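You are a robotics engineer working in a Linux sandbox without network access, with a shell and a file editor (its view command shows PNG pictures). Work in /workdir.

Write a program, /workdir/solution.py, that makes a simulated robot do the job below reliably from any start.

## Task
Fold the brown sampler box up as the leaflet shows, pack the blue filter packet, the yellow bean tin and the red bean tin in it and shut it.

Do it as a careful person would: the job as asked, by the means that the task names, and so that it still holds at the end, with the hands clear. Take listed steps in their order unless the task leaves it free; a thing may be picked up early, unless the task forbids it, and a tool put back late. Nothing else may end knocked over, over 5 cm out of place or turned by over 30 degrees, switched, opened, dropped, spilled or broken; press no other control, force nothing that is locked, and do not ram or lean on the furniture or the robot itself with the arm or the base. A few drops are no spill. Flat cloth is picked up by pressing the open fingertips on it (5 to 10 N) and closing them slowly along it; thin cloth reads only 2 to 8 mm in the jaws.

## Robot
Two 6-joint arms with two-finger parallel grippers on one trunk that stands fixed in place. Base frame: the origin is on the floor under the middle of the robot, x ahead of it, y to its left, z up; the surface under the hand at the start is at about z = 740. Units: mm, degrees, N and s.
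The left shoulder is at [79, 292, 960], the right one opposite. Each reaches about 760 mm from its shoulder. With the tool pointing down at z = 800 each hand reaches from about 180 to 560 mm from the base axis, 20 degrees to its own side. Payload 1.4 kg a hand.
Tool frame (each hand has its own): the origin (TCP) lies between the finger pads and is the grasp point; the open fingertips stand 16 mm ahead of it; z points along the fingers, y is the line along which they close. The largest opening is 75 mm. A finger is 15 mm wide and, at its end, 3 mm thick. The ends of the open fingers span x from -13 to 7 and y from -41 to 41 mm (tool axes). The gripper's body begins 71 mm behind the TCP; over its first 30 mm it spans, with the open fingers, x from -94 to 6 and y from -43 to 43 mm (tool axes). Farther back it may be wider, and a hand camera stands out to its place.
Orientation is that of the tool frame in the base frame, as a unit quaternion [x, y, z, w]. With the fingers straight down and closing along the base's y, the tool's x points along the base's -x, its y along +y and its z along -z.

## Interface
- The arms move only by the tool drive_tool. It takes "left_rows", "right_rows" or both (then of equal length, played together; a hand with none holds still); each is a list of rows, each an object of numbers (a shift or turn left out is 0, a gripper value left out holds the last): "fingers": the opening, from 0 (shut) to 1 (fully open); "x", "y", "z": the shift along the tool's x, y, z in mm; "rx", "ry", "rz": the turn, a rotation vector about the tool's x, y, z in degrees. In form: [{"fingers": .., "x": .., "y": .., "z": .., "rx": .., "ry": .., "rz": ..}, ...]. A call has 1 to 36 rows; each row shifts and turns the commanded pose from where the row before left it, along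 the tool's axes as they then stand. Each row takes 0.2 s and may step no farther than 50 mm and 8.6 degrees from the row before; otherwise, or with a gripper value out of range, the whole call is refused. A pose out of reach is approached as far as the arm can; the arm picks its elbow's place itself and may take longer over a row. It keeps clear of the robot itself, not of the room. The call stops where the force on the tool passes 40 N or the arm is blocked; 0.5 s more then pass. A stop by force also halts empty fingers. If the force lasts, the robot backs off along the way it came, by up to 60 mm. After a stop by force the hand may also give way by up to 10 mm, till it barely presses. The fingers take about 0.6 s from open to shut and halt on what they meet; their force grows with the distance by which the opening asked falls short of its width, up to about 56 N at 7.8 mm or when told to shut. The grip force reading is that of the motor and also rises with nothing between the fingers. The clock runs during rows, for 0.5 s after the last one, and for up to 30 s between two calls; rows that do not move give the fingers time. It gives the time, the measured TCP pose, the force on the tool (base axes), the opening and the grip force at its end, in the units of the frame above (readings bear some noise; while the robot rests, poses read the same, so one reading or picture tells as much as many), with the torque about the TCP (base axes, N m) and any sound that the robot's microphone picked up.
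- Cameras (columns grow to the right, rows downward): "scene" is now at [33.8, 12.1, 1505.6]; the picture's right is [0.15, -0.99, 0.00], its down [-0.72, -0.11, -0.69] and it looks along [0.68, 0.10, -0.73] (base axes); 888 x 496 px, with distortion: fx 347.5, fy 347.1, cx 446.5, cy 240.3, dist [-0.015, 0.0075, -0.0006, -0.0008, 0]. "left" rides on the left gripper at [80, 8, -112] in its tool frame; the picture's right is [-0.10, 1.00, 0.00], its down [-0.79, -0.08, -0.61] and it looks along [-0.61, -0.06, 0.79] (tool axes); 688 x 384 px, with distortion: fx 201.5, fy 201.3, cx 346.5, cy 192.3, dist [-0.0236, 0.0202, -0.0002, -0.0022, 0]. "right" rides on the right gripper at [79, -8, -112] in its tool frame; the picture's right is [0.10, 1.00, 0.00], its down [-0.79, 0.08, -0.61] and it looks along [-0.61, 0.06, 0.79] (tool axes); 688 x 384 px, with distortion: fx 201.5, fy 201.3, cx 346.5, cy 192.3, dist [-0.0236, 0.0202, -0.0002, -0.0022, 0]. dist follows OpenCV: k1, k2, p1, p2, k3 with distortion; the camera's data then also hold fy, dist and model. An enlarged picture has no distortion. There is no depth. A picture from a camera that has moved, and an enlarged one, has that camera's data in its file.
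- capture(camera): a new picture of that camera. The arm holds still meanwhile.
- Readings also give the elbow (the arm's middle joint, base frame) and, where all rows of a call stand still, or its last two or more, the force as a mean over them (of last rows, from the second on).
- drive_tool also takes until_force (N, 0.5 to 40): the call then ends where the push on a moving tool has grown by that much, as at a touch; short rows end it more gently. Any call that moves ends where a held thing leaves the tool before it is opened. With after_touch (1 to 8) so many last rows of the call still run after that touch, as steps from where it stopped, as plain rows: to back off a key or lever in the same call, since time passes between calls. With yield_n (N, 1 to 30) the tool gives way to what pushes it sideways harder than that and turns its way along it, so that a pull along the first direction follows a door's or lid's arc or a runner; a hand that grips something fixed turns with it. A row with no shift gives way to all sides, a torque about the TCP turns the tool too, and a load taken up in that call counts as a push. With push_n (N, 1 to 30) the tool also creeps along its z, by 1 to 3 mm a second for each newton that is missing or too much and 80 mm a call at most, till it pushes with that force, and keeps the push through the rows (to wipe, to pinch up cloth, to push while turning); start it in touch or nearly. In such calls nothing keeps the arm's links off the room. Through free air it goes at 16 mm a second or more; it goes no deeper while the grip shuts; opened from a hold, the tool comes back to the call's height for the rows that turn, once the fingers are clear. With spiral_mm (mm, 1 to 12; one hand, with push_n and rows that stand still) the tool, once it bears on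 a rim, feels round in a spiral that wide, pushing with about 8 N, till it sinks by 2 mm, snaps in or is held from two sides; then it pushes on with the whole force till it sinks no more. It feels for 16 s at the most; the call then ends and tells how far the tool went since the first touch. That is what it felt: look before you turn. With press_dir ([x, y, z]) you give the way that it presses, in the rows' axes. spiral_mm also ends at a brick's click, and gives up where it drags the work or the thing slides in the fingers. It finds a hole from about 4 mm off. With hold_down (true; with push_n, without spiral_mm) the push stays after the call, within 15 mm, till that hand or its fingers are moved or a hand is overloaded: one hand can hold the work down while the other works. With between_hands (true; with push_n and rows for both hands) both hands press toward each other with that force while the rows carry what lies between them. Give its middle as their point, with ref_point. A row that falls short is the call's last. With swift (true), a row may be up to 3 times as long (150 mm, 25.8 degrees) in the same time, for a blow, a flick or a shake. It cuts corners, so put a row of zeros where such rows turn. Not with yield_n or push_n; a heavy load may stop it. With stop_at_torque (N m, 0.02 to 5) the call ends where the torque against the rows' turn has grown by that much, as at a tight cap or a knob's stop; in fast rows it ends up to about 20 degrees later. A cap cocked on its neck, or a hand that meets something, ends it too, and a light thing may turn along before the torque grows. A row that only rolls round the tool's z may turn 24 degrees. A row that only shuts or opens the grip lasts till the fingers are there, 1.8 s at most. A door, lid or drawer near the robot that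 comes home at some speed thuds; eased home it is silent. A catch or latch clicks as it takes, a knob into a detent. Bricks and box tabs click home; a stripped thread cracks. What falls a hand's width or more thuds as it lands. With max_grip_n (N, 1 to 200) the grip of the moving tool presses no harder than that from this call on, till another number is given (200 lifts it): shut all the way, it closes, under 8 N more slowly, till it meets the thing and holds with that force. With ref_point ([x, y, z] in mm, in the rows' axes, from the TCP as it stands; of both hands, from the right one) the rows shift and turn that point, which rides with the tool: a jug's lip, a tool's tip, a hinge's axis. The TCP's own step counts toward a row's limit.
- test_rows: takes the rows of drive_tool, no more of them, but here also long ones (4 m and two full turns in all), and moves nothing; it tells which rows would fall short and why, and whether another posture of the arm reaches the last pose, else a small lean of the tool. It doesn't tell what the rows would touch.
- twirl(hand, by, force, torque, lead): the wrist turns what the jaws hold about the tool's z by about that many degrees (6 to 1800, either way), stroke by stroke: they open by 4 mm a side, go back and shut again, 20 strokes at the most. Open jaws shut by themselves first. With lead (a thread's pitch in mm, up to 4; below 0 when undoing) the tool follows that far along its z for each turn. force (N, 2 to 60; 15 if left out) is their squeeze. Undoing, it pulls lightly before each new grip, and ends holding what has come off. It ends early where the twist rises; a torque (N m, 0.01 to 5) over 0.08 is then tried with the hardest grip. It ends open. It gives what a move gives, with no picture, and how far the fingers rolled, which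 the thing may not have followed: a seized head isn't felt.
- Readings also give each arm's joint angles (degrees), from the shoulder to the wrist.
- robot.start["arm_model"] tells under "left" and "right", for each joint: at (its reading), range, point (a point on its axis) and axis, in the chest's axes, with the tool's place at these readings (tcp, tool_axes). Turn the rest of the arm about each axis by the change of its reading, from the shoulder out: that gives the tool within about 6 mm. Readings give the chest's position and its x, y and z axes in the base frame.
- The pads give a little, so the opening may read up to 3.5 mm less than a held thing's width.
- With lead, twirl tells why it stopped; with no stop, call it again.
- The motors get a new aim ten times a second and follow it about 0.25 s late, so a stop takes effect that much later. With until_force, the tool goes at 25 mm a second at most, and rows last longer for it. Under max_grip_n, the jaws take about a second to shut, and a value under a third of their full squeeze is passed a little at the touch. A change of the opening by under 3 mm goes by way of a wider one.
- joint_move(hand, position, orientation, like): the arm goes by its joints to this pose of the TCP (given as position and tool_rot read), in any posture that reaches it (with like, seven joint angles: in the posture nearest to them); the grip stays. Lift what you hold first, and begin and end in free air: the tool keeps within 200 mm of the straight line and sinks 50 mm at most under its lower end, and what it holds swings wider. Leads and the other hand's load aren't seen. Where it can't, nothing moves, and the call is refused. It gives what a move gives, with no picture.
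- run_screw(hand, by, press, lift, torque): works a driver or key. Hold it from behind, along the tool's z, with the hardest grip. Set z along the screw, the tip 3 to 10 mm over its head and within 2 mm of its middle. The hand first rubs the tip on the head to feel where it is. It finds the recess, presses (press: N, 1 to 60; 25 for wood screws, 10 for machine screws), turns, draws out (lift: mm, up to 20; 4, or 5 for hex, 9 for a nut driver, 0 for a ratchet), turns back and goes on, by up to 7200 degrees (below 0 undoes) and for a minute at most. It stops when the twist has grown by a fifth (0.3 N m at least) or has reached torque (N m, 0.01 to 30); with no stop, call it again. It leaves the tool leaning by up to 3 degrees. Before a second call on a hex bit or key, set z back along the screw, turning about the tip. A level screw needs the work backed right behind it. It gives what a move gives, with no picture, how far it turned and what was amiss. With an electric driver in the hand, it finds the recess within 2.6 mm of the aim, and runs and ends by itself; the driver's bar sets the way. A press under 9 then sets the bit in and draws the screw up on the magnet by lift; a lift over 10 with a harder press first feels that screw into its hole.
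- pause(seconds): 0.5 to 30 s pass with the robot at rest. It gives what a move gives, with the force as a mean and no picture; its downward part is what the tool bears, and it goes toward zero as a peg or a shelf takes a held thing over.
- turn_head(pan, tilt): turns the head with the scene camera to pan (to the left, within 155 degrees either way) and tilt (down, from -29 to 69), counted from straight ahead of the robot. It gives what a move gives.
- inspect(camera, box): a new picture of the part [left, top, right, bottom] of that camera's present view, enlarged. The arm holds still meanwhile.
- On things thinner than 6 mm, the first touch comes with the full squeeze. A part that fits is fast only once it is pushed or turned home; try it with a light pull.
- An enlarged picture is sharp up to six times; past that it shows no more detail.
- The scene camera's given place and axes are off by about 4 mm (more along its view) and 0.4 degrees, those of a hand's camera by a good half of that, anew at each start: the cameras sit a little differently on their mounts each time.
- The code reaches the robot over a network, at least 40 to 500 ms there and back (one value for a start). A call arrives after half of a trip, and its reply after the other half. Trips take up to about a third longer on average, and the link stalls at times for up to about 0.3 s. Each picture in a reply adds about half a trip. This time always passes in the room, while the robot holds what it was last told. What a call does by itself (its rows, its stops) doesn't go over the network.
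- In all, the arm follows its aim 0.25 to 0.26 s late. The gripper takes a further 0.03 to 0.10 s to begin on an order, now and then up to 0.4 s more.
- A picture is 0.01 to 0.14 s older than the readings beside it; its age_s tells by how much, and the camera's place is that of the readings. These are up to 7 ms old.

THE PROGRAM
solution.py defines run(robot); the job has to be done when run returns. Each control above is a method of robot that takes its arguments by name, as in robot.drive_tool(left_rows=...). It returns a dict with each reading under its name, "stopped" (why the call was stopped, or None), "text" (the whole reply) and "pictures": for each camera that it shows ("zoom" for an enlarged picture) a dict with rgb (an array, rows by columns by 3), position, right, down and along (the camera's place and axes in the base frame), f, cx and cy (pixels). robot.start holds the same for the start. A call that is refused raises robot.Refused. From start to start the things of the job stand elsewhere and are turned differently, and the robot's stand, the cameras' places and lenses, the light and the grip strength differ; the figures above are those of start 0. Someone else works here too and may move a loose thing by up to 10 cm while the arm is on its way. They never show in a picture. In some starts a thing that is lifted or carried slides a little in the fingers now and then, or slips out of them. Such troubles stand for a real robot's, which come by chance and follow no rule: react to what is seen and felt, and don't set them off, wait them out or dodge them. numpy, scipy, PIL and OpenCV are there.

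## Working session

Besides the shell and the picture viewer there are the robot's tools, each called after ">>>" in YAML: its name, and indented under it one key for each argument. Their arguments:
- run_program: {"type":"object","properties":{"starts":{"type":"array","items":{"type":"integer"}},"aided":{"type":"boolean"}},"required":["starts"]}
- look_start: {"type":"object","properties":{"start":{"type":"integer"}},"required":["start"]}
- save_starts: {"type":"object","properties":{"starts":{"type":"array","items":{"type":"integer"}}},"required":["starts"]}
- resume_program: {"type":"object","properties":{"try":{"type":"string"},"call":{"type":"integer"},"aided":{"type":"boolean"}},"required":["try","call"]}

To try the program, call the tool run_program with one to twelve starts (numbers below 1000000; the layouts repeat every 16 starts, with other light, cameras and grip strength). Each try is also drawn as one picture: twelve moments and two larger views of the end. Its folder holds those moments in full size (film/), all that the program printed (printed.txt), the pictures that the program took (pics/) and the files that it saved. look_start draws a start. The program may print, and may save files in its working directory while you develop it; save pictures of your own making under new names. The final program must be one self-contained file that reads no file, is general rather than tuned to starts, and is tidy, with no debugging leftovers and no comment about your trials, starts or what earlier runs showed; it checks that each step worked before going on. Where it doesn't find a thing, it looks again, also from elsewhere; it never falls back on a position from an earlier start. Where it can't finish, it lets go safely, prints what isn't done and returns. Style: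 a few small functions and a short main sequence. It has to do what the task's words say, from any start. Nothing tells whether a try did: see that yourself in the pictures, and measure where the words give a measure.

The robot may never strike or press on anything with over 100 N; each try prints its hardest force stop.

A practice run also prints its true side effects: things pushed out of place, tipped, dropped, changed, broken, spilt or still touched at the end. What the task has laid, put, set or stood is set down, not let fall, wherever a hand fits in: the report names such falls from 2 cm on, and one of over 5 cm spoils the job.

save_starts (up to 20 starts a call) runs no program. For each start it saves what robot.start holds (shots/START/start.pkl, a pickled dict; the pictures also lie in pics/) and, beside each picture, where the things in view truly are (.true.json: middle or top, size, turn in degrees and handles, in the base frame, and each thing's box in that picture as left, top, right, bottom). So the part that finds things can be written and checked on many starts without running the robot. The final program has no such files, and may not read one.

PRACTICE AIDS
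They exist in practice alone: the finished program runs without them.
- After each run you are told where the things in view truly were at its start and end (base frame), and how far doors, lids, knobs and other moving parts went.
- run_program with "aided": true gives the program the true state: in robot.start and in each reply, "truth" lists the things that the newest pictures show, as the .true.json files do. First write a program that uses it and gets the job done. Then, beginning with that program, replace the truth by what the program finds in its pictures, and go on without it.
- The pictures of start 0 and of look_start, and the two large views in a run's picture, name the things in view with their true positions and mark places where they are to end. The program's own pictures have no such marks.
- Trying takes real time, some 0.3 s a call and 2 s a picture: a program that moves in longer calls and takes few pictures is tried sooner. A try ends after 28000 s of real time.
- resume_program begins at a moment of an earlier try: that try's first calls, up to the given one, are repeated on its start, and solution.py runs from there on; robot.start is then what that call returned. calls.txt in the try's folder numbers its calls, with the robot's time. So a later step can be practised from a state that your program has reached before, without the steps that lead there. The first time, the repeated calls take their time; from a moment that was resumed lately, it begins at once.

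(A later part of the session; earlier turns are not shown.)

```bash
cd /workdir; sed -n 1,330p src/c_steps.py
```

```text
# ---------------------------------------------------------------- holding and carrying the box

DOWN = (0, 0, -1)
Flap = namedtuple("Flap", "x y heading length")  # a place on a crease, the way and the length of the panel beyond it
FLAPS = {"near wall": Flap(-86.5, -55, 180, 53), "far wall": Flap(86.5, -60, 0, 53),
         "near wing": Flap(-82, -265, 180, 44.7), "far wing": Flap(82, -268, 0, 44.7),
         "lid flap": Flap(-20, -316.5, -90, 44.1), "inner wall": Flap(-45, 148, 90, 56.2)}


def crease(box, flap):
    """A frame on a crease: x along the flat panel, away from the crease, and z up."""
    return box @ pose_of(rz(flap.heading), [flap.x, flap.y, 0])


def along(distance, angle):
    """The point (x, z) of a panel at this distance from its crease when it is bent up by the angle."""
    return np.array([distance * cos(angle), distance * sin(angle) + CARD / 2])


def astride(frame, facing, point, roll=0, offset=0, depth=0, lean=0):
    """A tool pose that closes across a crease, its camera to the side `facing` and rolled about the crease.

    The middle of the fingertips lies `offset` inside of the point (x, z) and `depth` beyond it.
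    """
    out, z = np.array([cos(roll), 0, sin(roll)]), np.array([sin(roll), 0, -cos(roll)])
    return frame @ tool([point[0], 0, point[1]] - offset * out + depth * z, z, [0, facing, 0], lean)


def hover(bot, scene, hand, pose, height):
    """Go to above a pose, and make sure that the box has not been moved meanwhile."""
    bot.let_go(hand)
    bot.travel(hand, pose, height)
    if not scene.unmoved():
        raise Trouble("the box has moved")


def press_on(bot, scene, hand, pose, press, corner=TIP):
    """Keep the box still by pressing the shut fingertips on it."""
    behind = shifted(raised(pose, 6), -85 * pose[:3, 2])
    bot.let_go(hand)
    bot.travel(hand, shifted(behind, [-20, 50 * SIDE[hand], 0]), pose[2, 3] - TABLE + 80)
    bot.go(**{hand: [0, behind, raised(pose, 6)]}, grip=FULL_GRIP)
    bot.go(**{hand: aim(raised(pose, bot.land(hand, pose)), (0, 0, -press), corner)})
    bot.arms[hand].holding = "press"


def hold(bot, scene, hand, spot, tilt):
    """Press on a spot of the flat card, leaning away from the other hand."""
    side, corner = SIDE[hand], (7, 0, 16)
    if bot.arms[hand].holding != spot:
        press_on(bot, scene, hand, scene.box @ tool(spot, [0, -side * sin(tilt), -cos(tilt)], [0, side, 0], at=corner),
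                 20, corner)
        bot.arms[hand].holding = spot


def hold_front(bot, scene):
    """Keep the box still by clamping its finished front wall in the left hand."""
    def pose():
        return astride(crease(scene.box, Flap(35, 91.5, 90, 53)), 1, (-3.5, 20), lean=-15)

    if bot.arms["left"].holding == "clamp":
        return
    hover(bot, scene, "left", pose(), 90)
    bot.go(left=[aim(raised(pose(), 50), width=35), pose(), 0], grip=FULL_GRIP)
    if not 5 < bot.width("left") < 13:
        raise Trouble("the front wall is not in the fingers")
    bot.go(left=aim(pose(), (0, 0, -19)))
    bot.arms["left"].holding = "clamp"


def slide(bot, scene, hand, place):
    """Take the box, which is clamped in the hand, to another place on the table."""
    grip, (far, angle) = inv(scene.box) @ bot.goal(hand), apart(scene.box, place)
    bot.go(**{hand: [box @ grip for box in between(scene.box, place, int(max(far / 15, angle / 3)) + 1)]}, step=40)
    scene.box = place


def stands_at(scene, place):
    far, angle = apart(scene.box, place)
    return far < 28 and angle < 6


# ---------------------------------------------------------------- walls, wings and flap

def best_facing(arm, poses):
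    """The side for the camera that leaves most room for the poses which `poses(facing)` gives."""
    return max((1, -1), key=lambda facing: min(arm.room(arm.within_reach(pose)) for pose in poses(facing)))


def pinch(bot, scene, name, flap):
    """Start a flat panel on its way up: nip its edge against a finger pressed on the card, and roll the hand."""
    hand, press = "left" if name == "inner wall" else "right", (0, 0, -20)

    def start(facing):
        edge = along(flap.length, scene.bend(name))
        return astride(crease(scene.box, flap), facing, (edge[0] + 7, 0), -2.2, 37.5)

    bot.park(OTHER[hand])
    facing = best_facing(bot.arms[hand], lambda f: [astride(crease(scene.box, flap), f, (u, 0), roll)
                                                    for u, roll in ((25, 0), (10, 35))])
    hover(bot, scene, hand, start(facing), 70)
    pose, frame, edge = start(facing), crease(scene.box, flap), along(flap.length, scene.bend(name))
    bot.go(**{hand: [aim(raised(pose, edge[1] + 25), width=75), raised(pose, 7)]}, grip=FULL_GRIP)
    bot.go(**{hand: aim(raised(pose, bot.land(hand, pose)), press)})
    bot.go(**{hand: flap.length - 8}, grip=12)
    finger = np.array([0, -facing * (bot.width(hand) / 2 + 2), 16])
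    pivot = apply(inv(frame) @ bot.pose(hand), finger)[[0, 2]]
    inside, rise, most = edge[0] - bot.width(hand) - 2, max(0, edge[1] - 2.5), 30 if scene.bend(name) < 3 else 35
    way = []
    for roll in np.linspace(0, most, int(np.ceil(most / 8)) + 1)[1:]:
        pad = np.array([inside - rise * sin(roll), CARD / 2 + rise * cos(roll)])
        ahead = pad @ [cos(roll), sin(roll)]
        gap = np.sqrt(max(0, ahead ** 2 - pad @ pad + flap.length ** 2)) - ahead
        way.append(aim(astride(frame, facing, pivot, roll, -gap / 2 - 1), press, finger))
    bot.go(**{hand: way}, grip=12, turn=8.4)
    away = [aim(astride(frame, facing, pivot, most, -gap / 2), (0, 0, -8), finger, 75),
            astride(frame, facing, pivot + [-4, 8], most, -39), astride(frame, facing, pivot + [-4, 14], 15, -39),
            astride(frame, facing, pivot + [0, 70], 0, -25)]
    bot.go(**{hand: away}, grip=FULL_GRIP)
    scene.look(name)


def loosen(bot, scene, name, flap, angle=21):
    repeat(bot, scene, f"lifting the {name}", lambda: scene.bend(name) > angle, lambda: pinch(bot, scene, name, flap), 10)


def clamp(bot, scene, name, flap, facing):
    """Take a loosened panel by its edge and turn it upright."""
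    hand, angle = "right", scene.bend(name)

    def gap(a):
        return (depth * sin(90 - tilt - a) + CARD) / cos(90 - tilt - a)

    def pose(a, deep):
        return astride(crease(scene.box, flap), facing, along(flap.length, a), -tilt, gap(a) / 2, deep)

    for tilt in np.minimum(np.clip(70 - angle, -20, 15), (15, 10, 5)):
        depth = min(24, (along(flap.length, angle)[1] - 4) / cos(tilt))
        if bot.arms[hand].room(pose(angle, depth)) > 0:
            break
    bot.park("left")
    hover(bot, scene, hand, pose(angle, depth), 80)
    bot.go(right=[aim(pose(angle, -8), width=abs(gap(angle)) + 24), pose(angle, depth)], grip=FULL_GRIP)
    bot.go(right=0, grip=25)
    upright = astride(crease(scene.box, flap), facing, along(flap.length, 90) + [0, 3], depth=depth)
    bot.go(right=[raised(pose(a, depth), 2) for a in np.linspace(angle, 90 - tilt, 4)[1:]] + [upright], step=8)
    bot.go(right=0, grip=FULL_GRIP)
    if bot.width(hand) < 1.2:
        raise Trouble(f"the {name} is not in the fingers")


def bring_home(bot, scene):
    """Take the blank by a side wall to where both hands can work on it."""
    arm, name = bot.arms["right"], "near wall" if scene.box[0, 3] > 350 else "far wall"

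    def room(flap, facing):
        return min(arm.room(astride(crease(box, flap), facing, (u, z), roll))
                   for box, u, z, roll in ((scene.box, 35, 10, -15), (scene.box, 10, 0, 35), (scene.home, 0, 30, 0)))

    flap, facing = max(((FLAPS[name]._replace(y=y), facing) for y in (-55, -25, 25, 55) for facing in (1, -1)),
                       key=lambda choice: min(room(*choice), 12))
    loosen(bot, scene, name, flap)
    clamp(bot, scene, name, flap, facing)
    slide(bot, scene, "right", scene.home)
    bot.go(right=[raised(bot.goal("right"), -3), 45, 45, raised(bot.goal("right"), 60)])
    scene.look(name)


def fold(bot, scene, name, facing, spot, most, press, dwell):
    """Bend a panel far past upright and keep it there for a while, so that it springs back to upright."""
    flap, opening = FLAPS[name], 28
    reach, finger = flap.length - 15, (0, -facing * opening / 2, 16)

    def push(angle, inward=0, down=0):
        face = along(reach, angle) + CARD / 2 * np.array([sin(angle), -cos(angle)])
        return aim(astride(frame, facing, face, 0, opening / 2), frame[:3, :3] @ [-inward, 0, -down], finger)

    loosen(bot, scene, name, flap)
    clamp(bot, scene, name, flap, facing)
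    bot.go(right=raised(bot.goal("right"), -3))
    scene.glance(name)
    frame = crease(scene.box, flap)
    hold(bot, scene, "left", spot, 35)
    bot.go(right=aim(astride(frame, facing, along(reach, 90)), width=opening), grip=FULL_GRIP)
    bot.go(right=[push(110, 5, 1), push(130, 4.5, 3), push(148, 4, 5), push(most, press / 3.5, press)], step=8)
    if dwell:
        bot.call("pause", seconds=dwell)
    bot.go(right=[push(angle) for angle in np.linspace(most, 100, 4)[1:]]
           + [astride(frame, facing, along(reach + rise, 90)) for rise in (0, 60)], step=20)
    bot.let_go("left")
    scene.look(name)


# ---------------------------------------------------------------- ears and front wall

# The hand, the signs of the ear's corner, the least and the most that the hand turns with the ear, and its lean.
EARS = {"far front ear": ("left", 1, 1, -10, 120, -12), "near front ear": ("left", -1, 1, 28, 105, 0),
        "near back ear": ("right", -1, -1, 10, 105, -15), "far back ear": ("right", 1, -1, -10, 120, 0)}


def turn_ear(bot, scene, name):
    """Swing an ear far inward between the open fingers. Drawing a front ear down rights its side wall."""
    hand, sx, sy, least, most, lean = EARS[name]

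    def way(angle):
        return np.array([-sx * sin(angle), sy * cos(angle), 0])

    def at(angle, width=None, z=25, force=0, radius=50):
        pose = tool([sx * 86.5, sy * 88.2, z] + radius * way(angle), DOWN, sx * way(np.clip(angle - 5, least, most)), lean)
        return aim(scene.box @ pose, scene.box[:3, :3] @ way(angle + 90) * force, width=width)

    if hand == "left":
        hold(bot, scene, "right", (0, -50, 3), 38)
    else:
        hold_front(bot, scene)
    start = scene.bend(name)
    hover(bot, scene, hand, at(start).pose, 95)
    bot.go(**{hand: [at(start, 38, 75), at(start)]}, step=20, grip=FULL_GRIP)
    swing = [at(angle, width, force=1.5)
             for angle, width in ((15, None), (35, None), (55, 20), (75, 12), (95, 12), (115, None)) if angle > start]
    swing += ([at(132, 17, 28, 2, 55), at(147, None, 32, 2.3, 62)] if sx > 0 else
              [at(132, 16, 25, 2.5, 51), at(152, None, 25, 3, 52)])
    bot.go(**{hand: swing}, step=12)
    bot.call("pause", seconds=12)
    bot.go(**{hand: [at(130, None, 28, 0, 54), at(110, None, 32, 0, 48), at(93, None, 36, 0, 45)]}, step=20)
    if "front" in name:
        bot.go(**{hand: 0}, grip=8)
        bot.go(**{hand: at(93, None, 18, 0, 45)}, step=6)
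    bot.go(**{hand: [20, 20, at(93, None, 95)]}, grip=FULL_GRIP)
    scene.look(name, "far wall" if sx > 0 else "near wall")


FRONT = Flap(0, 91.5, 90, 53)


def jaws(frame, point, tilt, width, finger, force=(0, 0)):
    """A waypoint of the left hand at the front wall, with its outer (1) or inner (-1) fingertip at the point."""
    return aim(astride(frame, 1, point, -tilt, finger * width / 2, lean=-15), frame[:3, :3] @ [force[0], 0, force[1]],
               width=width)


def over_front(scene, offset, tilt):
    """The front wall's crease, corrected by the height that was felt with a steeply tilted hand."""
    return raised(crease(scene.box, FRONT), offset * min(1, 0.35 + tilt / 50))


def on_inner_wall(scene, offset, *stations):
    """A way for the inner fingertip on the inner wall, while the outer one backs the upright front wall.

    Each station gives the bends of wall top and inner wall, the fingertip's distance from the crease between
    them, the hand's tilt, and the force outward and upward.
    """
    def toward(angle):
        return np.array([-sin(angle), cos(angle)])

    way = []
    for top, inner, distance, tilt, gap, *force in np.vstack([np.linspace(a, b, 4)[1:]
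                                                         for a, b in zip(stations, stations[1:])]):
        point = [gap, 54.4] + 7 * toward(top) + distance * toward(top + inner) + CARD / 2 * toward(top + inner - 90)
        width = max(19 * (tilt > 20), (gap + CARD / 2 - point[0]) / cos(tilt))
        way.append(jaws(over_front(scene, offset, tilt), point, tilt, 3.3 * round(width / 3.3 + 0.2), -1, force))
    return way


def raise_front(bot, scene, offset):
    """Get under the loosened inner wall, raise the front wall with it and start the wall top over."""
    def under(radius, angle, width):
        return aim(astride(over_front(scene, offset, 50), 1, along(radius, angle), -50, -width / 2 - 3, lean=-15),
                   width=width)

    angle = scene.bend("inner wall")
    radius = 53.5 + 53.4 * cos(angle) - (53.4 * sin(angle) - 8) / 1.5
    bot.go(left=[under(120, 3.3, 0), under(radius + 2, 4, 0), under(radius + 1, 12, 0), under(radius, 22, 0),
                 under(radius, 34, 0)], step=8)
    if bot.miss("left") > 10:
        raise Trouble("the fingers did not get under the inner wall")
    bot.go(left=[under(radius, 48, 0)] + [under(radius, a, 20) for a in (62, 76, 88)], step=12)
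    if scene.variant == "A":
        bot.go(left=[under(radius - 1, 72, 20), under(radius - 4, 58, 20)] + [under(69, a, 20) for a in (52, 66, 80, 94)], step=12)
        bot.go(left=on_inner_wall(scene, offset, (5, 15, 11, 50, 0, -2, -2), (12, 28, 11, 50, 0, -3.8, -3.2), (35, 28, 10, 48, 0, -3.2, -6.2)), step=4)
        bot.go(left=on_inner_wall(scene, offset, (35, 28, 10, 48, 0, -3.2, -6.2), (55, 32, 9, 42, 1, -0.6, -11), (45, 25, 9, 40, 4, -1.4, -3.8), (62, 32, 9, 38, 2, 0, -12)), step=4)
    else:
        bot.go(left=on_inner_wall(scene, offset, (0, 3, 36, 50, 0, 0, 0), (10, 18, 36, 50, 0, -2.5, -1), (28, 34, 32, 46, 1, -1.5, -4), (42, 44, 25, 42, 2, 1, -6)), step=6)
        bot.go(left=on_inner_wall(scene, offset, (42, 44, 25, 42, 2, 1, -6), (52, 42, 16, 39, 2, 3, -9), (62, 36, 10, 38, 2, 3, -12)), step=4)


def raise_front_again(bot, scene, offset):
    """Push a front wall that has sprung back upright again, by its outer face."""
    frame, start = over_front(scene, offset, 40), scene.angles["front wall"] - 14
    way = [jaws(frame, along(50, angle), 40, 26, 1, (-2 * (angle > start), 0)) for angle in np.linspace(start, 86, 5)]
    bot.go(left=[raised(way[0].pose, 20)] + way, step=8)
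    bot.go(left=jaws(frame, (3, 53), 40, 26, 1, (-2, 0)), step=4)


def roll_front(bot, scene):
    """Roll the wall top and the inner wall over the ears, and squeeze till the tabs click into their slots."""
    def beyond():
        return jaws(crease(scene.box, FRONT), (124, 0), 50, 6, 1).pose

    def squeeze(height, push, width=None):
        return jaws(over_front(scene, offset, 0), (1.4, height), 0, 9.8, 1, (0, -push))._replace(width=width)

    hold(bot, scene, "right", (0, -50, 3), 38)
    hover(bot, scene, "left", beyond(), 100)
    bot.go(left=[aim(raised(beyond(), 40), width=0), raised(beyond(), 5)], grip=FULL_GRIP)
    offset, bot.clicks = bot.land("left", beyond()), 0
    (raise_front if scene.angles["front wall"] < 20 else raise_front_again)(bot, scene, offset)
    bot.go(left=on_inner_wall(scene, offset, (55, 34, 10, 38, 2, 0, -10), (85, 38, 11, 36, 2, 0, -14)), step=4)
    bot.go(left=on_inner_wall(scene, offset, (85, 38, 11, 36, 2, 0, -14), (92, 46, 16, 24, 2, 0, -13),
                              (92, 58, 22, 12, 2, 0, -11)), step=5)
    bot.go(left=on_inner_wall(scene, offset, (92, 58, 22, 12, 2, 0, -11), (92, 68, 28, 0, 2, 0, -9),
                              (92, 78, 32, 0, 2, 0, -8), (90, 86, 35, 0, 2, 0, -7)), step=5)
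    if bot.miss("left") > 14:
        raise Trouble("the inner wall does not go down")
    bot.go(left=[squeeze(20, 7, 0), 0, 0])
    for height, push, grip in ((15, 6, 6), (11, 16, 12), (7, 24, 18)):
        if bot.clicks < 2:
            bot.go(left=squeeze(height, push), grip=grip)
    bot.go(left=[28, 28, squeeze(22, 0), 45, jaws(crease(scene.box, FRONT), (22, 95), 0, 45, 1)], step=15, grip=FULL_GRIP)
    scene.look("front wall", "wall top", "inner wall")


def press_front(bot, scene):
    """Press on the top of a front wall that stands but has not clicked."""
    pose = astride(crease(scene.box, FRONT), 1, (-6, 56), lean=-15)
    press_on(bot, scene, "left", pose, 24)
    bot.let_go("left")
    scene.look("front wall", "wall top", "inner wall")
```

```bash
cd /workdir; sed -n 331,660p src/c_steps.py
```

```text
def lock_front(bot, scene):
    if not front_stands(scene):
        roll_front(bot, scene)
    if front_stands(scene) and bot.clicks < 2:
        press_front(bot, scene)


def front_stands(scene):
    return scene.angles["front wall"] > 84 and scene.bend("inner wall") > 168


def move_over(bot, scene):
    """Slide the tray to the left, so that the left hand can reach the lid."""
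    bot.park("right")
    hold_front(bot, scene)
    bot.go(left=raised(bot.goal("left"), 2))
    slide(bot, scene, "left", scene.second_home)
    bot.go(left=[raised(bot.goal("left"), -2), 35, 35, raised(bot.goal("left"), 75)])
    bot.arms["left"].holding = None
    scene.look()


# ---------------------------------------------------------------- back wall and lid

SLANT = (0, -sin(50), -cos(50))  # the way of the left fingers at the lid's flap


def lid_frame(back, lid):
    """A frame on the crease between back wall and lid: -y along the lid, z off its inner face."""
    return pose_of(rx(-back), [0, -91.5, CARD / 2]) @ pose_of(rx(-lid), [0, -53.1, 0])


def lift_lid(bot, scene):
    """Lift the lid off the table by its near wing, so that a finger can get behind it."""
    def pose(back, lid):
        return scene.box @ lid_frame(back, lid) @ tool([-82, -110, 20], DOWN, [0, -1, 0], -45)

    back, lid = scene.angles["back wall"], scene.angles["lid"]
    bot.park("right")
    hold(bot, scene, "left", (0, 45, 3), 25)
    hover(bot, scene, "right", pose(back, lid), 100)
    bot.go(right=[aim(raised(pose(back, lid), 45), width=30), pose(back, lid), 0], grip=FULL_GRIP)
    if bot.width("right") < 1.2:
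        raise Trouble("the wing is not in the fingers")
    bot.go(right=[pose(*angles) for angles in np.linspace((back, lid), (50, 6), 8)[1:]])
    bot.call("pause", seconds=5)
    bot.go(right=[pose(*angles) for angles in np.linspace((50, 6), (26, 1), 4)[1:]])
    bot.go(right=[24, 24, pose(26, 1) @ twist([0, 0, -50, 0, 0, 0]), raised(pose(26, 1) @ twist([0, 0, -50, 0, 0, 0]), 40)])
    scene.look("back wall", "lid")


def behind_lid(scene, back, lid, gap=0, press=0):
    """The shut fingers of the right hand at the lid's outer face, or at its upper edge while it leans back."""
    frame = lid_frame(back, lid)
    if back + lid < 90:
        point = apply(frame, [0, -172, 0]) + [0, -4.4 - gap, -30]
    else:
        point = apply(frame, [0, -142, -4.4 * sin(back + lid) - 1.4 * cos(back + lid) ** 2 - gap])
    return aim(scene.box @ tool(point, [0, sin(16), -cos(16)], [-1, 0, 0]), scene.box[:3, :3] @ frame[:3, 2] * press)


def push_lid(bot, scene, to):
    """Get behind the lid, push the back wall upright and bend the lid over by `to`; gives the angles on the way."""
    start = np.array([scene.angles["back wall"], scene.angles["lid"]])
    hover(bot, scene, "right", behind_lid(scene, *start, 25).pose, 235 * sin(min(start.sum(), 90)) + 25)
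    middle = np.array([90, max(15, start[1])])
    angles = [*np.linspace(start, middle, 8), *np.linspace(middle, (90, to), int(abs(to - middle[1]) / 7) + 1)[1:]]
    bot.go(right=[behind_lid(scene, *start, 25)._replace(width=0)], grip=FULL_GRIP)
    bot.go(right=[behind_lid(scene, *pair, 0, 1.2) for pair in angles], step=20)
    if bot.miss("right") > 14:
        raise Trouble("the lid does not follow")
    return angles


def raise_back(bot, scene):
    """Stand the back wall up, with the lid on it, long enough to crease it."""
    hold(bot, scene, "left", (0, 45, 3), 25)
    angles = push_lid(bot, scene, 15)
    bot.call("pause", seconds=15)
    bot.go(right=[behind_lid(scene, *pair) for pair in angles[::-1] if pair[0] > 50]
           + [behind_lid(scene, 45, 3, 20), raised(behind_lid(scene, 45, 3, 20).pose, 70)], step=20)
    scene.look("back wall", "lid")


def on_flap(scene, lid, flap, force=0):
    """The shut fingers of the left hand on the outer face of the lid's flap."""
    frame = lid_frame(90, lid) @ pose_of(rx(-flap), [0, -171.9, 0])
    return aim(scene.box @ tool(apply(frame, [0, -25, 0]), SLANT, [-1, 0, 0]), scene.box[:3, :3] @ frame[:3, 2] * force)


def tuck_lid(bot, scene):
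    """Bend the lid over with one hand while the other leads its flap inside the front wall."""
    flap = scene.angles["lid flap"]
    bot.park("right")
    press_on(bot, scene, "left", scene.box @ tool([0, 82, 56], SLANT, [-1, 0, 0]), 8)
    push_lid(bot, scene, 60)
    bot.arms["left"].holding = None
    bot.go(left=[bot.goal("left"), shifted(bot.goal("left"), [0, 30, 20]), shifted(on_flap(scene, 62, flap).pose, [0, 25, 0])])
    scene.glance("back wall", "lid")
    lag = np.clip(150 - lid_bend(scene), -4, 4)
    for stations in (((62, flap), (64, flap + 8), (66, 98), (68, 106), (70, 113)), [(lid, 115) for lid in range(72, 81, 2)]):
        bot.go(right=[behind_lid(scene, 90, lid + lag, 0, 2) for lid, _ in stations],
               left=[on_flap(scene, lid, bend, 2) for lid, bend in stations])
    bot.go(left=shifted(bot.goal("left"), -90 * bot.goal("left")[:3, 2]), step=15)
    bot.go(right=behind_lid(scene, 90, 84 + lag, 0, 3), step=6)
    if bot.miss("right") > 13:
        raise Trouble("the lid does not go in")
    press_lid(bot, scene, 5, lag)


def press_lid(bot, scene, press, lag=0):
    """Press the tucked lid level with the walls, and give its creases time to set."""
    bot.go(right=behind_lid(scene, 90, 90 + lag, 0, press), step=6)
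    bot.call("pause", seconds=15)
    bot.go(right=[behind_lid(scene, 90, 90, gap) for gap in (0, 15, 40, 80)], step=8)
    bot.call("pause", seconds=3)
    scene.look("back wall", "lid")


def shut_lid(bot, scene):
    if lid_bend(scene) < 168:
        return tuck_lid(bot, scene)
    hover(bot, scene, "right", behind_lid(scene, 90, 80, 25).pose, 130)
    bot.go(right=behind_lid(scene, 90, 80, 25)._replace(width=0), grip=FULL_GRIP)
    press_lid(bot, scene, 10, 1)


def lid_bend(scene):
    return scene.angles["back wall"] + scene.angles["lid"]


def lid_shut(scene):
    return scene.angles["back wall"] > 82 and lid_bend(scene) > 177


# ---------------------------------------------------------------- the goods

# Where each is to lie in the box, and the way in which the fingers close on it there.
PLACES = {"blue filter packet": (-33, 30, 90), "yellow bean tin": (43, 28, 90), "red bean tin": (0, -40, 0)}


def grip_on(lean, tilt=0, offset=0):
    """The tool's pose on a good, in a frame under the good whose x is the way in which the fingers close."""
    height = 5 + max(0, -lean - 45) + abs(tilt) / 4
    return tool([0, offset, height], [sin(tilt), 0, -cos(tilt)], [0, 1, 0], lean)


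PLAIN_GRIP = grip_on(-22)  # the wedge-shaped fingers stand evenly about their tips


def all_grips(name):
    """Ways to take a good that lies very near or very far, the plainest first."""
    choices = product((-22, -32, -40, -46, -50, -5, 10, 25), (0, -4, 4, -8, 8), (0, 4 if "tin" in name else 18))
    return [grip_on(*choice) for choice in sorted(choices, key=lambda c: abs(c[0] + 22) + 3 * abs(c[1]) + c[2])]


def room_at(bot, scene, name, pose):
    """The room that the left arm has in this pose, and that its fingers and camera have among the other goods."""
    parts = apply(pose, [[0, 42, 16], [0, -42, 16], CAMERA])
    gaps = [(norm(parts - [*other[:2], TABLE + 10], axis=1) - [40, 40, 65]).min()
            for key, other in scene.goods.items() if key != name]
    return min(bot.arms["left"].room(pose), *gaps)


def best_grasp(bot, scene, name, grips):
    """The good's frame and the first of the grips that there is room for, or None."""
    x, y, yaw = scene.goods[name]
    places = [on_table(x, y, yaw + turn) for turn in range(0, 360, 15 if "tin" in name else 180)]
    for grip in grips:
        place = max(places, key=lambda place: room_at(bot, scene, name, place @ grip))
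        if room_at(bot, scene, name, place @ grip) > 3:
            return place, grip
    return None


def draw_nearer(bot, scene, name):
    """Hook the shut fingers behind the near end of a good that lies badly for a grasp, and pull it round."""
    arm, (x, y, yaw) = bot.arms["left"], scene.goods[name]
    heading = np.degrees(np.arctan2(y - arm.base[1], x - arm.base[0]))
    yaw = heading + (50 if "tin" in name else (yaw - heading + 90) % 180 - 90)
    end = 0 if "tin" in name else 18 * np.sign(yaw - heading)
    points = apply(on_table(x, y, yaw), [[across, end, 7] for across in (52, 20, -15)])

    def poses(facing):
        return [arm.within_reach(tool(point, DOWN, rz(heading) @ [0, facing, 0], -22)) for point in points]

    way = poses(best_facing(arm, poses))
    bot.travel("left", way[0], 70)
    bot.go(left=[aim(raised(way[0], 30), width=0), *way, raised(way[-1], 60)], step=12, grip=FULL_GRIP)
    bot.park("left")
    scene.find_goods()


def pick(bot, scene, name, grips):
    """Lift a good with the left hand, watching it on the way down; gives the grip that it took."""
    bot.let_go("left")
    for _ in range(4):
        place, grip = best_grasp(bot, scene, name, grips) or (None, None)
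        if place is None:
            raise Trouble(f"the {name} is out of reach")
        bot.travel("left", place @ grip, 75)
        for height in (70, 30):
            bot.go(left=aim(raised(place @ grip, height), width=75), step=15, grip=FULL_GRIP)
            scene.look_at_good(name)
            x, y, yaw = scene.goods[name]
            if norm(place[:2, 3] - [x, y]) > 15:
                break
            place = on_table(x, y, yaw_of(place) + ("tin" not in name) * ((yaw - yaw_of(place) + 90) % 180 - 90))
        else:
            pose = raised(place @ grip, scene.floor_under(name))
            bot.go(left=[raised(pose, 25), pose], step=7)
            bot.go(left=0, grip=20)
            bot.go(left=raised(pose, 30), step=15)
            check_held(bot, name)
            return grip
    raise Trouble(f"the {name} does not stay put")


def check_held(bot, name):
    if not 44 < bot.width("left") < 60:
        raise Trouble(f"the {name} is not in the fingers")


def put(bot, scene, name, place, grip, height):
    """Carry the held good at this height to the place, set it down and let go."""
    pose, start = place @ grip, bot.goal("left")
    bot.go(left=[raised(start, max(0, pose[2, 3] + height - start[2, 3])), raised(pose, height)], step=25)
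    check_held(bot, name)
    bot.go(left=[raised(pose, 12), raised(pose, 1)], step=10)
    opening = bot.width("left") + 11
    bot.go(left=[opening, opening, raised(pose, 80)], step=20, grip=FULL_GRIP)
    scene.goods[name] = np.r_[place[:2, 3], yaw_of(place)]
    scene.look_at_good(name)


def is_aside(bot, scene, name):
    return scene.goods[name][1] > scene.row - 20 and best_grasp(bot, scene, name, [PLAIN_GRIP]) is not None


def set_aside(bot, scene, name):
    """Move a good out of the way of the folding, to a free place on the left that is in easy reach."""
    if best_grasp(bot, scene, name, all_grips(name)) is None:
        return draw_nearer(bot, scene, name)
    grip = pick(bot, scene, name, all_grips(name))
    others = np.array([good[:2] for key, good in scene.goods.items() if key != name])
    now = yaw_of(bot.goal("left") @ inv(grip))
    places = [on_table(x, scene.row, now + turn) for x in range(int(max(scene.near + 48, 320)), 600, 10)
              if norm(others - [x, scene.row], axis=1).min() > 88 for turn in sorted(range(-150, 151, 15), key=abs)]
    place = max(places, key=lambda place: min(8, room_at(bot, scene, name, place @ grip),
                                              room_at(bot, scene, name, place @ PLAIN_GRIP)))
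    put(bot, scene, name, place, grip, 30)


def is_packed(scene, name):
    x, y, _ = apply(inv(scene.box), [*scene.goods[name][:2], TABLE])
    return np.hypot(x - PLACES[name][0], y - PLACES[name][1]) < 12


def pack(bot, scene, name):
    bot.park("right")
    if best_grasp(bot, scene, name, [PLAIN_GRIP]) is None:
        return set_aside(bot, scene, name)
    pick(bot, scene, name, [PLAIN_GRIP])
    x, y, closing = PLACES[name]
    put(bot, scene, name, scene.box @ pose_of(rz(closing), [x, y, CARD]), PLAIN_GRIP, 68)


# ---------------------------------------------------------------- the job

def repeat(bot, scene, what, done, action, tries=4):
    """Do an action until the pictures show that it has worked."""
    for _ in range(tries):
        if done():
            return
        try:
            action()
        except Trouble:
            bot.back_off()
            scene.look_again()
    if not done():
        raise GiveUp(what)


def job(bot, scene):
    def step(what, done, action, *arguments, tries=4):
        repeat(bot, scene, what, done, lambda: action(bot, scene, *arguments), tries)

    def bend(name, least, action, *arguments):
        aims = iter(least - 1.5 * np.arange(5))
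        step(f"folding the {name}", lambda: scene.bend(name) > next(aims), action, name, *arguments)

    for name in sorted(PLACES, key=lambda name: norm(scene.goods[name][:2] - bot.arms["left"].base[:2])):
        step(f"setting the {name} aside", lambda: is_aside(bot, scene, name), set_aside, name, tries=6)
    step("placing the blank", lambda: stands_at(scene, scene.home), bring_home)
    bend("near wall", 88, fold, 1, (45, 55, 3), 157, 17, 18)
    bend("far wall", 88, fold, 1, (-40, 55, 3), 154, 16, 15)
    loosen(bot, scene, "inner wall", FLAPS["inner wall"], 17)
    bend("far front ear", 81, turn_ear)
    bend("near front ear", 81, turn_ear)
    step("locking the front wall", lambda: front_stands(scene), lock_front)
    bend("near back ear", 85, turn_ear)
    bend("far back ear", 85, turn_ear)
    step("moving the tray", lambda: stands_at(scene, scene.second_home), move_over)
    bend("near wing", 88, fold, 1, (45, -162, 3), 172, 6, 1.5)
    bend("far wing", 88, fold, -1, (-50, -162, 3), 172, 6, 1.5)
    bend("lid flap", 73, fold, -1, (0, -165, 3), 161, 5, 0)
    step("lifting the lid", lambda: scene.angles["back wall"] > 12, lift_lid)
    step("raising the back wall", lambda: scene.angles["back wall"] > 32, raise_back, tries=2)
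    for name in PLACES:
        step(f"packing the {name}", lambda: is_packed(scene, name), pack, name)
    step("shutting the lid", lambda: lid_shut(scene), shut_lid)


def run(robot):
    bot = Bot(robot)
    try:
        scene = Scene(bot)
        job(bot, scene)
    except (GiveUp, Trouble) as failure:
        print("Not done:", failure)
        bot.back_off()
    else:
        bot.park("right")
        bot.park("left")
```

```bash
cd /workdir; cat src/b_truth.py src/z_debug.py; cat tmp/data.py tmp/base.py tmp/ev1.py; cat summ.py
```

```text
CARD = 2.8
import pickle, sys, time
from scipy.ndimage import map_coordinates, gaussian_filter
np.set_printoptions(precision=1, suppress=True, linewidth=200)
NAMES={"right side":"near wall","left side":"far wall","right front ear":"near front ear","left front ear":"far front ear","right back ear":"near back ear","left back ear":"far back ear","right lid wing":"near wing","left lid wing":"far wing"}
HINGES=list(NAMES.values())+["front wall","wall top","inner wall","back wall","lid","lid flap"]
SHORT=dict(zip(HINGES,"nw fw nfe ffe nbe fbe nwi fwi F T I B L flap".split()))
PIV={"back wall":(0,-91.5),"front wall":(0,91.5),"far wall":(86.5,0),"near wall":(-86.5,0),"lid":(0,-144.5),"near wing":(-82,-231.4),"far wing":(82,-231.4),"lid flap":(0,-316.5)}
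def camera_pose(pic):
    u,_,v=np.linalg.svd(np.column_stack([pic["right"],pic["down"],pic["along"]]));return pose_of(u@v,pic["position"])
HALF=[(0,201.4),(30,201.4),(31.5,204.2),(63,204.2),(64.7,201.4),(81,201.4),(83.5,144.5),(87.6,144.5),(89.8,147.3),(128,147.3),(137.7,127.5),(137.7,88.2),(139.4,88.2),(139.4,-88.2),(137.7,-88.2),(137.7,-127.5),(128,-147.3),(89.8,-147.3),(86.5,-144.6),(82.7,-144.6),(82.7,-150.6),(91,-152.3),(99.7,-158),(108.7,-168),(117.7,-182),(126.7,-199.6),(126.7,-292),(82.7,-309.3),(82.7,-316.5),(77,-316.5),(65.5,-360.6),(0,-360.6)]
OUT=np.array(HALF+[(-x,y) for x,y in HALF[-2:0:-1]],float)
ap=apply
#OLDVIS
LAY={(498,-94):(0,305,450,720),(494,-131):(1,305,340,740),(390,-216):(2,205,340,575),(377,-251):(3,200,393,572),(453,-129):(4,295,445,610),(375,-151):(5,245,390,630),(429,-128):(6,215,350,570),(452,-92):(8,305,445,700),(370,-31):(9,190,510,575),(314,-264):(10,190,295,515),(508,17):(11,295,505,620),(425,-200):(12,295,345,645),(422,-241):(13,245,342,595),(427,-142):(14,245,350,640),(455,-279):(15,308,345,700)}
def true_state(truth,angles):
    A=[];B=[];goods={}
    for t in truth:
        n=t["name"][18:];n=NAMES.get(n,n)
        if "now" in t: angles[n]=t["now"]
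        if t["name"].endswith(("tin","packet")) and "centre" in t and not t["name"].startswith("goal"): goods[t["name"]]=np.r_[t["centre"][:2],t["yaw"]]
    for t in truth:
        n=t["name"][18:];n=NAMES.get(n,n)
        if t["name"]=="brown sampler box": A.append((0,0));B.append(t["centre"][:2])
        elif n in PIV and (n.endswith("wall") or abs(angles["back wall"])+abs(angles["lid"])<5): A.append(PIV[n]);B.append(t["pivot"][:2])
    if len(set(A))<3: return None,goods
    A=np.array(A,float);B=np.array(B,float);a=A-A.mean(0);b=B-B.mean(0)
    psi=np.degrees(np.arctan2((a[:,0]*b[:,1]-a[:,1]*b[:,0]).sum(),(a*b).sum()))
    return on_table(*(B.mean(0)-rz(psi)[:2,:2]@A.mean(0)),psi),goods
class Scene:
    def __init__(s,bot):
        s.bot=bot;bot.scene=s;s.box=np.eye(4);s.angles=dict.fromkeys(HINGES,0.);s.goods={};s.rec=[]
        rest={h:tool([250,480*SIDE[h],TABLE+250],[0,0,-1],[-1,0,0]) for h in SIDE}
        s.take(bot.robot.start["truth"]);bot.go(**rest,step=40)
        bot.call("turn_head",pan=0.,tilt=62.)
        s.find_goods();s.whole=s.pic;s.take(s.shoot("scene",True))
        s.layout,s.near,left,s.far=min(LAY.items(),key=lambda kv:norm(np.array(kv[0])-s.box[:2,3]))[1]
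        x=min(385,s.far-160);s.home=on_table(max(s.near+102,x),-95);s.second_home=on_table(max(s.near+120,x),35);s.row=min(275,left-45)
        w=f=s.variant="BABBABBABABABAAB"[s.layout]
        log("LAYOUT",s.layout,w,f,s.box[:2,3],yaw_of(s.box))
        for h in SIDE: s.calibrate(h);bot.go(**{h:rest[h]},step=40)
    def bend(s,name): return s.angles[name]+(s.angles["wall top"] if name=="inner wall" else 0)
    def take(s,truth):
        box,goods=true_state(truth,s.angles);s.goods.update(goods)
        if box is not None: s.box=box
        T={NAMES.get(t["name"][18:],t["name"][18:]):t for t in truth}
        D={n:d for n,d in (("lid",0),("near wing",86.9),("far wing",86.9),("lid flap",171.9)) if n in T}
        if D and not MOCK and not("back wall" in T and "lid" in T):
            def res(x):
                r=[(apply(lid_frame(*x),[0,-d,0])-apply(inv(s.box),T[n]["pivot"]))[1:]*[.3,1] for n,d in D.items()]
                r+=[[(abs(sin(x.sum()))-abs(T[n]["axis"][2]))*150,(abs(cos(x.sum()))-norm(T[n]["axis"][:2]))*150] for n in D if "wing" in n]
                return np.r_[np.ravel(r),[(x[i]-s.angles[n])*(10 if n in T else .01) for i,n in enumerate(("back wall","lid"))]]
            x=min((least_squares(res,x0) for x0 in ([10,0.],[80,30.],[85,80.])),key=lambda r:r.cost).x
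            s.angles["back wall"],s.angles["lid"]=x
    def shoot(s,cam,zoom=False,tag=""):
        if zoom:
            c=project(s.whole,apply(inv(camera_pose(s.whole))@s.box,[0,-70,20]));w=760/norm(apply(s.box,[0,-70,20])-s.whole["position"])*s.whole["f"]
            l,t=np.clip(c[0]-w/2,0,888-w),np.clip(c[1]-w*.28,0,496-w*.56)
            r=s.bot.call("inspect",camera=cam,box=[int(l),int(t),int(l+w),int(t+w*.56)])
        else: r=s.bot.call("capture",camera=cam)
        s.pic=r["pictures"]["zoom" if zoom else cam];a=s.bot.arms.get(cam)
        s.rec.append(dict(n=s.bot.n,cam=cam,zoom=zoom,tag=tag,pic={k:v for k,v in s.pic.items() if k!="rgb"},truth=r["truth"],box=s.box.copy(),angles=dict(s.angles),
            arms={h:dict(error=a.error.copy(),mount=a.mount,reading={k:v for k,v in s.bot.reading.items() if k.startswith(h)},goal=a.goal.pose) for h,a in s.bot.arms.items()}))
        pickle.dump(s.rec,open("rec.pkl","wb"));return r["truth"]
    def look(s,*names):
        for h in ("right","left"):
            if not s.bot.arms[h].holding: s.bot.park(h)
        s.glance(*names,who=2)
    def unmoved(s):
        old=s.box;s.take(s.shoot("scene",True,("hover",())));return apart(old,s.box)[0]<12
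    def glance(s,*names,who=1):
        old=s.box;tag=(sys._getframe(who).f_code.co_name+"?"*(who==1),names)
        s.take(s.shoot("scene",True,tag))
        log("  SEE"," ".join("%s=%.0f"%(SHORT[k],v) for k,v in s.angles.items() if abs(v)>1),"| %s %.0f moved %s"%(s.box[:2,3],yaw_of(s.box),untwist(inv(old)@s.box)[[0,1,5]]))
    def look_again(s):
        s.find_goods();s.look("all")
    def find_goods(s): s.take(s.shoot("scene",tag="goods"));log("  GOODS",s.goods)
    def look_at_good(s,name): s.take(s.shoot("left",tag=name));log("  GOOD",name,s.goods[name])
    def floor_under(s,name): return CARD*(abs(apply(inv(s.box),[*s.goods[name][:2],TABLE])[:2]).max()<90)
    def calibrate(s,hand):
        bot=s.bot;arm=bot.arms[hand];rng=np.random.default_rng(1);views=[];c=(s.box[:3,3]+s.home[:3,3])/2
        for _ in range(600):
            p=c+[rng.uniform(-130,30),rng.uniform(-100,100)+(70 if hand=="left" else -50),rng.uniform(70,170)]
            d=p-arm.base;R=rz(np.degrees(np.arctan2(d[1],d[0])))@ry(rng.uniform(-40,10))@rx(rng.uniform(-45,45))@ry(180)@rz(rng.uniform(-100,100))
            T=pose_of(R,p)
            if arm.room(T)<10 or max(apply(T,WRIST)[0],apply(T,CAMERA)[0])>s.far-110 or apart(T,arm.sent)[1]>110: continue
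            bot.go(**{hand:aim(T,width=0 if len(views)%4 else 75)},step=40)
            if MOCK: break
            s.take(s.shoot(hand,tag="cal"));pic=s.pic;read=camera_pose(pic)@inv(arm.mount)
            C,k,e,cov=fit_outline(pic,inv(arm.true_pose(read)@twist(arm.error[9:])@arm.mount)@s.box)
            if k<80: log("  few",k);continue
            views.append((read,s.box@inv(C)@inv(arm.mount)))
            def res(x):
                return np.r_[np.ravel([untwist(inv(seen)@arm.true_pose(r,error=x)@twist(x[9:]))*[1,1,1,5,5,5]/.8 for r,seen in views]),x/np.r_[1,1.5,1.5,3,2,2,15,15,15,2.3,2.3,2.3,.25,.25,.25]]
            if len(views) in (1,3,12): arm.error=least_squares(res,arm.error,loss="soft_l1",f_scale=2,max_nfev=8).x
            if len(views)==12: log("CAL",hand,arm.error,np.sqrt((res(arm.error)[:-15].reshape(-1,6)**2).mean(0))*.8);break
MOCK=False
LOG=open("log.txt","w");T0=time.time();BOT=[None]
def log(*a): print(BOT[0].n if BOT[0] else 0,*a,file=LOG,flush=True)
PlainBot=Bot
class Bot(PlainBot):
    def __init__(s,robot): s.n=0;BOT[0]=s;s.scene=None;super().__init__(robot)
    def call(s,control,**kw):
        try: r=super().call(control,**kw)
        except Trouble as e: log("  REFUSED",str(e)[:150]);raise
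        s.n+=1
        odd=[l[:230] for l in r["text"].split("\n") if l.startswith(("heard","stopped","left hand","right hand"))] if control in("drive_tool","joint_move","pause") else []
        if odd: log("  TEXT",odd)
        return r
    def go(s,*a,**kw):
        f=sys._getframe(1);f=f.f_back if f.f_code.co_name in("land","lift","travel") else f
        try: super().go(*a,**kw)
        finally:
            for h in SIDE:
                if h in kw:
                    Bi=inv(s.scene.box) if s.scene else np.eye(4);T=s.pose(h);G=s.goal(h);r=s.reading
                    log("   .%s:%d"%(f.f_code.co_name,f.f_lineno-f.f_code.co_firstlineno),h[0],"tip",apply(Bi@T,TIP),"e",Bi[:3,:3]@(apply(T,TIP)-apply(G,TIP)),"%.1f"%apart(T,G)[1],"F",(Bi[:3,:3]@r[h+"_ft_force"]).round().astype(int),"w",r[h+"_grip_width"],"g",r[h+"_grip_force"])
            if not MOCK and f.f_code.co_name in("raise_front","raise_front_again","roll_front","tuck_lid") and "left" in kw and f.f_lineno-f.f_code.co_firstlineno>11:
                A=dict(s.scene.angles);true_state(s.robot.capture(camera="left")["truth"],A);s.n+=1
                log("    PEEK"," ".join("%s=%.0f"%(SHORT[k],A[k]) for k in(("back wall","lid","lid flap") if "lid" in f.f_code.co_name else("near wall","far wall","front wall","wall top","inner wall"))))
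def repeat(bot, scene, what, done, action, tries=4):
    for i in range(tries):
        if done(): return
        log("STEP",what,i,"t %.0f real %.0f cpu %.0f"%(bot.reading["t"],time.time()-T0,time.process_time()))
        try: action()
        except Trouble as e:
            log("TROUBLE",str(e)[:150]);bot.back_off();scene.look_again()
    if not done(): log("GIVEUP",what);raise GiveUp(what)
import pickle,glob,re,json,numpy as np,os
NAMES={"right side":"near wall","left side":"far wall","right front ear":"near front ear","left front ear":"far front ear","right back ear":"near back ear","left back ear":"far back ear","right lid wing":"near wing","left lid wing":"far wing"}
HINGES=list(NAMES.values())+["front wall","wall top","inner wall","back wall","lid","lid flap"]
SHORT=dict(zip(HINGES,"nw fw nfe ffe nbe fbe nwi fwi F T I B L flap".split()))
def listed(r): return {NAMES.get(t["name"][18:],t["name"][18:]):t["now"] for t in r["truth"] if "now" in t}
def load(d):
    rec=pickle.load(open(d+"/rec.pkl","rb"))
    files=[f for f in sorted(glob.glob(d+"/pics/*.png"),key=lambda f:int(os.path.basename(f).split("_")[0])) if not os.path.basename(f).startswith("000_")]
    k=0;A=dict.fromkeys(HINGES,0.)
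    for i,r in enumerate(rec):
        want="zoom" if r["zoom"] else r["cam"]
        while k<len(files):
            f=files[k];k+=1
            if f.endswith(want+".png"):
                j=json.load(open(f[:-4]+".json"))
                if np.allclose(j["position"],r["pic"]["position"],atol=.3) and abs(j["cx"]-r["pic"]["cx"])<.2: r["file"]=f;break
        r["what"]=r["tag"] if isinstance(r["tag"],str) else r["tag"][0];r["names"]=() if isinstance(r["tag"],str) else r["tag"][1]
        L=listed(r);r["sure"]=set(L)
        if r["what"] not in("hover",) and not r["what"].endswith("?"):
            nxt=[q for q in rec[i+1:i+3]]
            for q in nxt:
                t=q["tag"] if isinstance(q["tag"],str) else q["tag"][0]
                if t not in("hover","goods","look_again","all"): break
                for n,v in listed(q).items():
                    if n not in L: L[n]=v;r["sure"].add(n)
        A.update(L);r["true"]=dict(A)
        if r["what"]=="press_lid" and i==len(rec)-1: r["true"].update({"back wall":87,"lid":93.5,"lid flap":90});r["sure"]|={"back wall","lid"}
        t=[t for t in r["truth"] if t["name"]=="brown sampler box"]
        if t and (abs(r["box"][:2,3]-t[0]["centre"][:2]).max()>1.1 or abs((np.degrees(np.arctan2(r["box"][1,0],r["box"][0,0]))-t[0]["yaw"])%360-180)>.6):
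            nb=rec[min(i+1,len(rec)-1)]["box"]
            if abs(nb[:2,3]-t[0]["centre"][:2]).max()<1.1: r["box"]=nb
            else:
                a=np.radians(t[0]["yaw"]+180);r["box"]=np.array([[np.cos(a),-np.sin(a),0,t[0]["centre"][0]],[np.sin(a),np.cos(a),0,t[0]["centre"][1]],[0,0,1,740],[0,0,0,1]])
    return rec
import sys;sys.path.insert(0,"/workdir/tmp")
from data import *
import time
np.set_printoptions(precision=1,suppress=True,linewidth=200)
def use(*names):
    for n in names: exec(compile(open("/workdir/src/%s.py"%n).read(),n,"exec"),G)
G=globals()
def pic(r):
    p=dict(r["pic"]);p["rgb"]=G["cv2"].imread(r["file"])[...,::-1].copy();return p
def full(a): return {n:a.get(n,0.) for n in G["PANELS"]}
exec(open("tmp/base.py").read());use("a_arm","b_model","b_sight")
from multiprocessing import Pool
def draw(s,box,angles,z=1):
    im=cv2.resize(s.picture["rgb"][...,::-1],None,fx=z,fy=z,interpolation=cv2.INTER_CUBIC);im=((im/255.)**.75*255).astype("u1")
    for p in s.pixels(box,angles,visible_rim(s.from_base@box,angles)[0]).mean(1): cv2.circle(im,tuple(((p+.5)*z-.5).round().astype(int)),int(z>1),(255,255,0),-1)
    return im
def camfit(p,box,ct):
    s=Sight(p,camera_pose(p),ct);A=full({});b=s.search(box,A,30,range(-2,3))
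    b,_=s.snap(lambda v:(b@twist(v),A),[20,20,8,.3,.3,3],(8,5,3,2))
    return untwist(inv(box)@b),box@inv(b)@camera_pose(p)
def cardtone(p,box):
    P=np.array([[x,y,2.8] for x in range(-70,71,10) for y in range(-300,180,10)]);return np.median(sample(tone_of(p["rgb"]),project(p,apply(inv(camera_pose(p))@box,P))))
def names_of(r):
    n=r["names"][0] if r["names"] else None
    if r["what"]=="fold" and n.endswith("wall"): return [n,n.replace("wall","front ear"),n.replace("wall","back ear")]
    if r["what"]=="turn_ear": return list(r["names"])[::-1]
    if n=="back wall": return ["lid"]
    return [n] if n and n!="all" else []
def setup(d):
    rec=load(d);r=[r for r in rec if r["zoom"]][0];p=pic(r);ct=cardtone(p,r["box"]);x,cam=camfit(p,r["box"],ct);return rec,ct,cam@inv(camera_pose(p))
def one(d):
    rec,ct,fix=setup(d);out=[];rng=np.random.default_rng(0)
    for i,r in enumerate(rec):
        if not r["zoom"] or "file" not in r or r["what"] in("hover","","look_again") or r["what"].endswith("?") or (r["what"]=="press_lid" and i<len(rec)-1) or r["box"][1,3]>200: continue
        if ONLY and not any(o in r["what"]+":"+"".join(r["names"][:1]) for o in ONLY): continue
        names=names_of(r);p=pic(r);t=time.time();s=Sight(p,fix@camera_pose(p),ct);T=full(r["true"])
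        moved=[k for n in names for k in guesses(n)[0]];A=T|{k:rec[i-1]["true"][k] for k in moved}
        box,A=track(s,r["box"]@pose_of(rz(rng.normal()*1.5),[*rng.normal(size=2)*6,0]),A,names)
        e=untwist(inv(r["box"])@box)[[0,1,5]]
        out.append(dict(d=d,i=i,what=r["what"],names=names,e=e,t=time.time()-t,est=A,true=T,sure=r["sure"],moved=moved,box=box))
    return out
ONLY=[a for a in sys.argv[1:] if "=" not in a]
for a in sys.argv[1:]:
    if "=" in a: K[a.split("=")[0]]=float(a.split("=")[1])
if __name__=="__main__":
    with Pool(2) as P: res=sum(P.map(one,sorted(glob.glob("runs/053_start*")),1),[])
    pickle.dump(res,open("tmp/res.pkl","wb"));g={}
    for o in res:
        for k in o["moved"]:
            if k in o["sure"]:
                f=lambda A:A[k]+(A["wall top"] if k=="inner wall" else A["back wall"] if k=="lid" else 0)
                if k!="wall top": g.setdefault((o["what"],SHORT[k]),[]).append((f(o["est"])-f(o["true"]),f(o["true"]),o["d"][-2:],o["i"]))
    for k,v in g.items():
        e=np.array([a[0] for a in v]);bad=[a for a in v if abs(a[0]-np.median(e))>3]
        print("%-11s %-4s n%3d med %5.1f mad %4.1f bad %d"%(*k,len(e),np.median(e),1.48*np.median(abs(e-np.median(e))),len(bad))," ".join("%s/%d:%.0f%+.0f"%(a[2],a[3],a[1],a[0]) for a in bad[:5]))
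    res=[o for o in res if not(o["what"]=="press_lid" and o["true"]["lid"]<80)];E=np.array([o["e"] for o in res]);print("pose",E.mean(0),E.std(0),abs(E).max(0),"t %.2f"%np.mean([o["t"] for o in res]),[(o["d"][-2:],o["i"]) for o in res if abs(o["e"]).max()>3.5][:12])
import sys,re,glob
KEY={"near wall":"nw","far wall":"fw","inner wall":"I","far front ear":"ffe","near front ear":"nfe","near back ear":"nbe","far back ear":"fbe","near wing":"nwi","far wing":"fwi","lid flap":"flap"}
for d in sorted(glob.glob("runs/%s_start*"%sys.argv[1]),key=lambda d:int(d.split("start")[1])):
    if len(sys.argv)>2 and d.split("start")[1] not in sys.argv[2:]: continue
    out=[];cur=None;A={}
    def close():
        if cur:
            w=cur[0];k=[v for n,v in KEY.items() if w.endswith(n)];g=lambda k:A.get(k,0)
            if w.startswith("lifting") and k: t="^%s%d"%(k[0],g(k[0])+(g("T") if k[0]=="I" else 0))
            elif k: t="%s=%d"%(k[0],g(k[0]))
            elif "front" in w: t="F%d/%d/%d"%(g("F"),g("T"),g("I"))
            elif "lid" in w or "back" in w: t="%s:B%d/L%d/f%d"%(w[:4],g("B"),g("L"),g("flap"))
            else: t=w[:4]+("-"+w.split()[2][0] if w[:4] in("sett","pack") else "")
            if not(w.startswith("folding") and cur[2]): out.append(t+cur[1])
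    for l in open(d+"/log.txt"):
        if "LAYOUT" in l: out.append(l.split()[3])
        if " SEE " in l: A={k:int(v) for k,v in re.findall(r"(\w+)=(-?\d+)",l.split("|")[0])}
        m=re.search(r"STEP (.*) (\d+) t (\d+)",l)
        if m:
            if cur and m[1].startswith("lifting") and m[2]=="0" and cur[0].startswith("folding") and cur[0][8:]==m[1][8:]: cur[2]=True;fold=cur[0]
            close();cur=[m[1],"",False]
        if ".clamp:" in l and cur and cur[0].startswith("lifting"): close();cur=[cur[0].replace("lifting","folding"),"",False]
        if "TROUBLE" in l and cur: cur[1]+="!(%s)"%re.sub(r"stopped in row \d+ |the ","",l.split("TROUBLE ")[1])[:26].strip()
        if "GIVEUP" in l and cur: cur[1]+=" GIVEUP"
    close();print(d.split("_")[1]," ".join(out))
```

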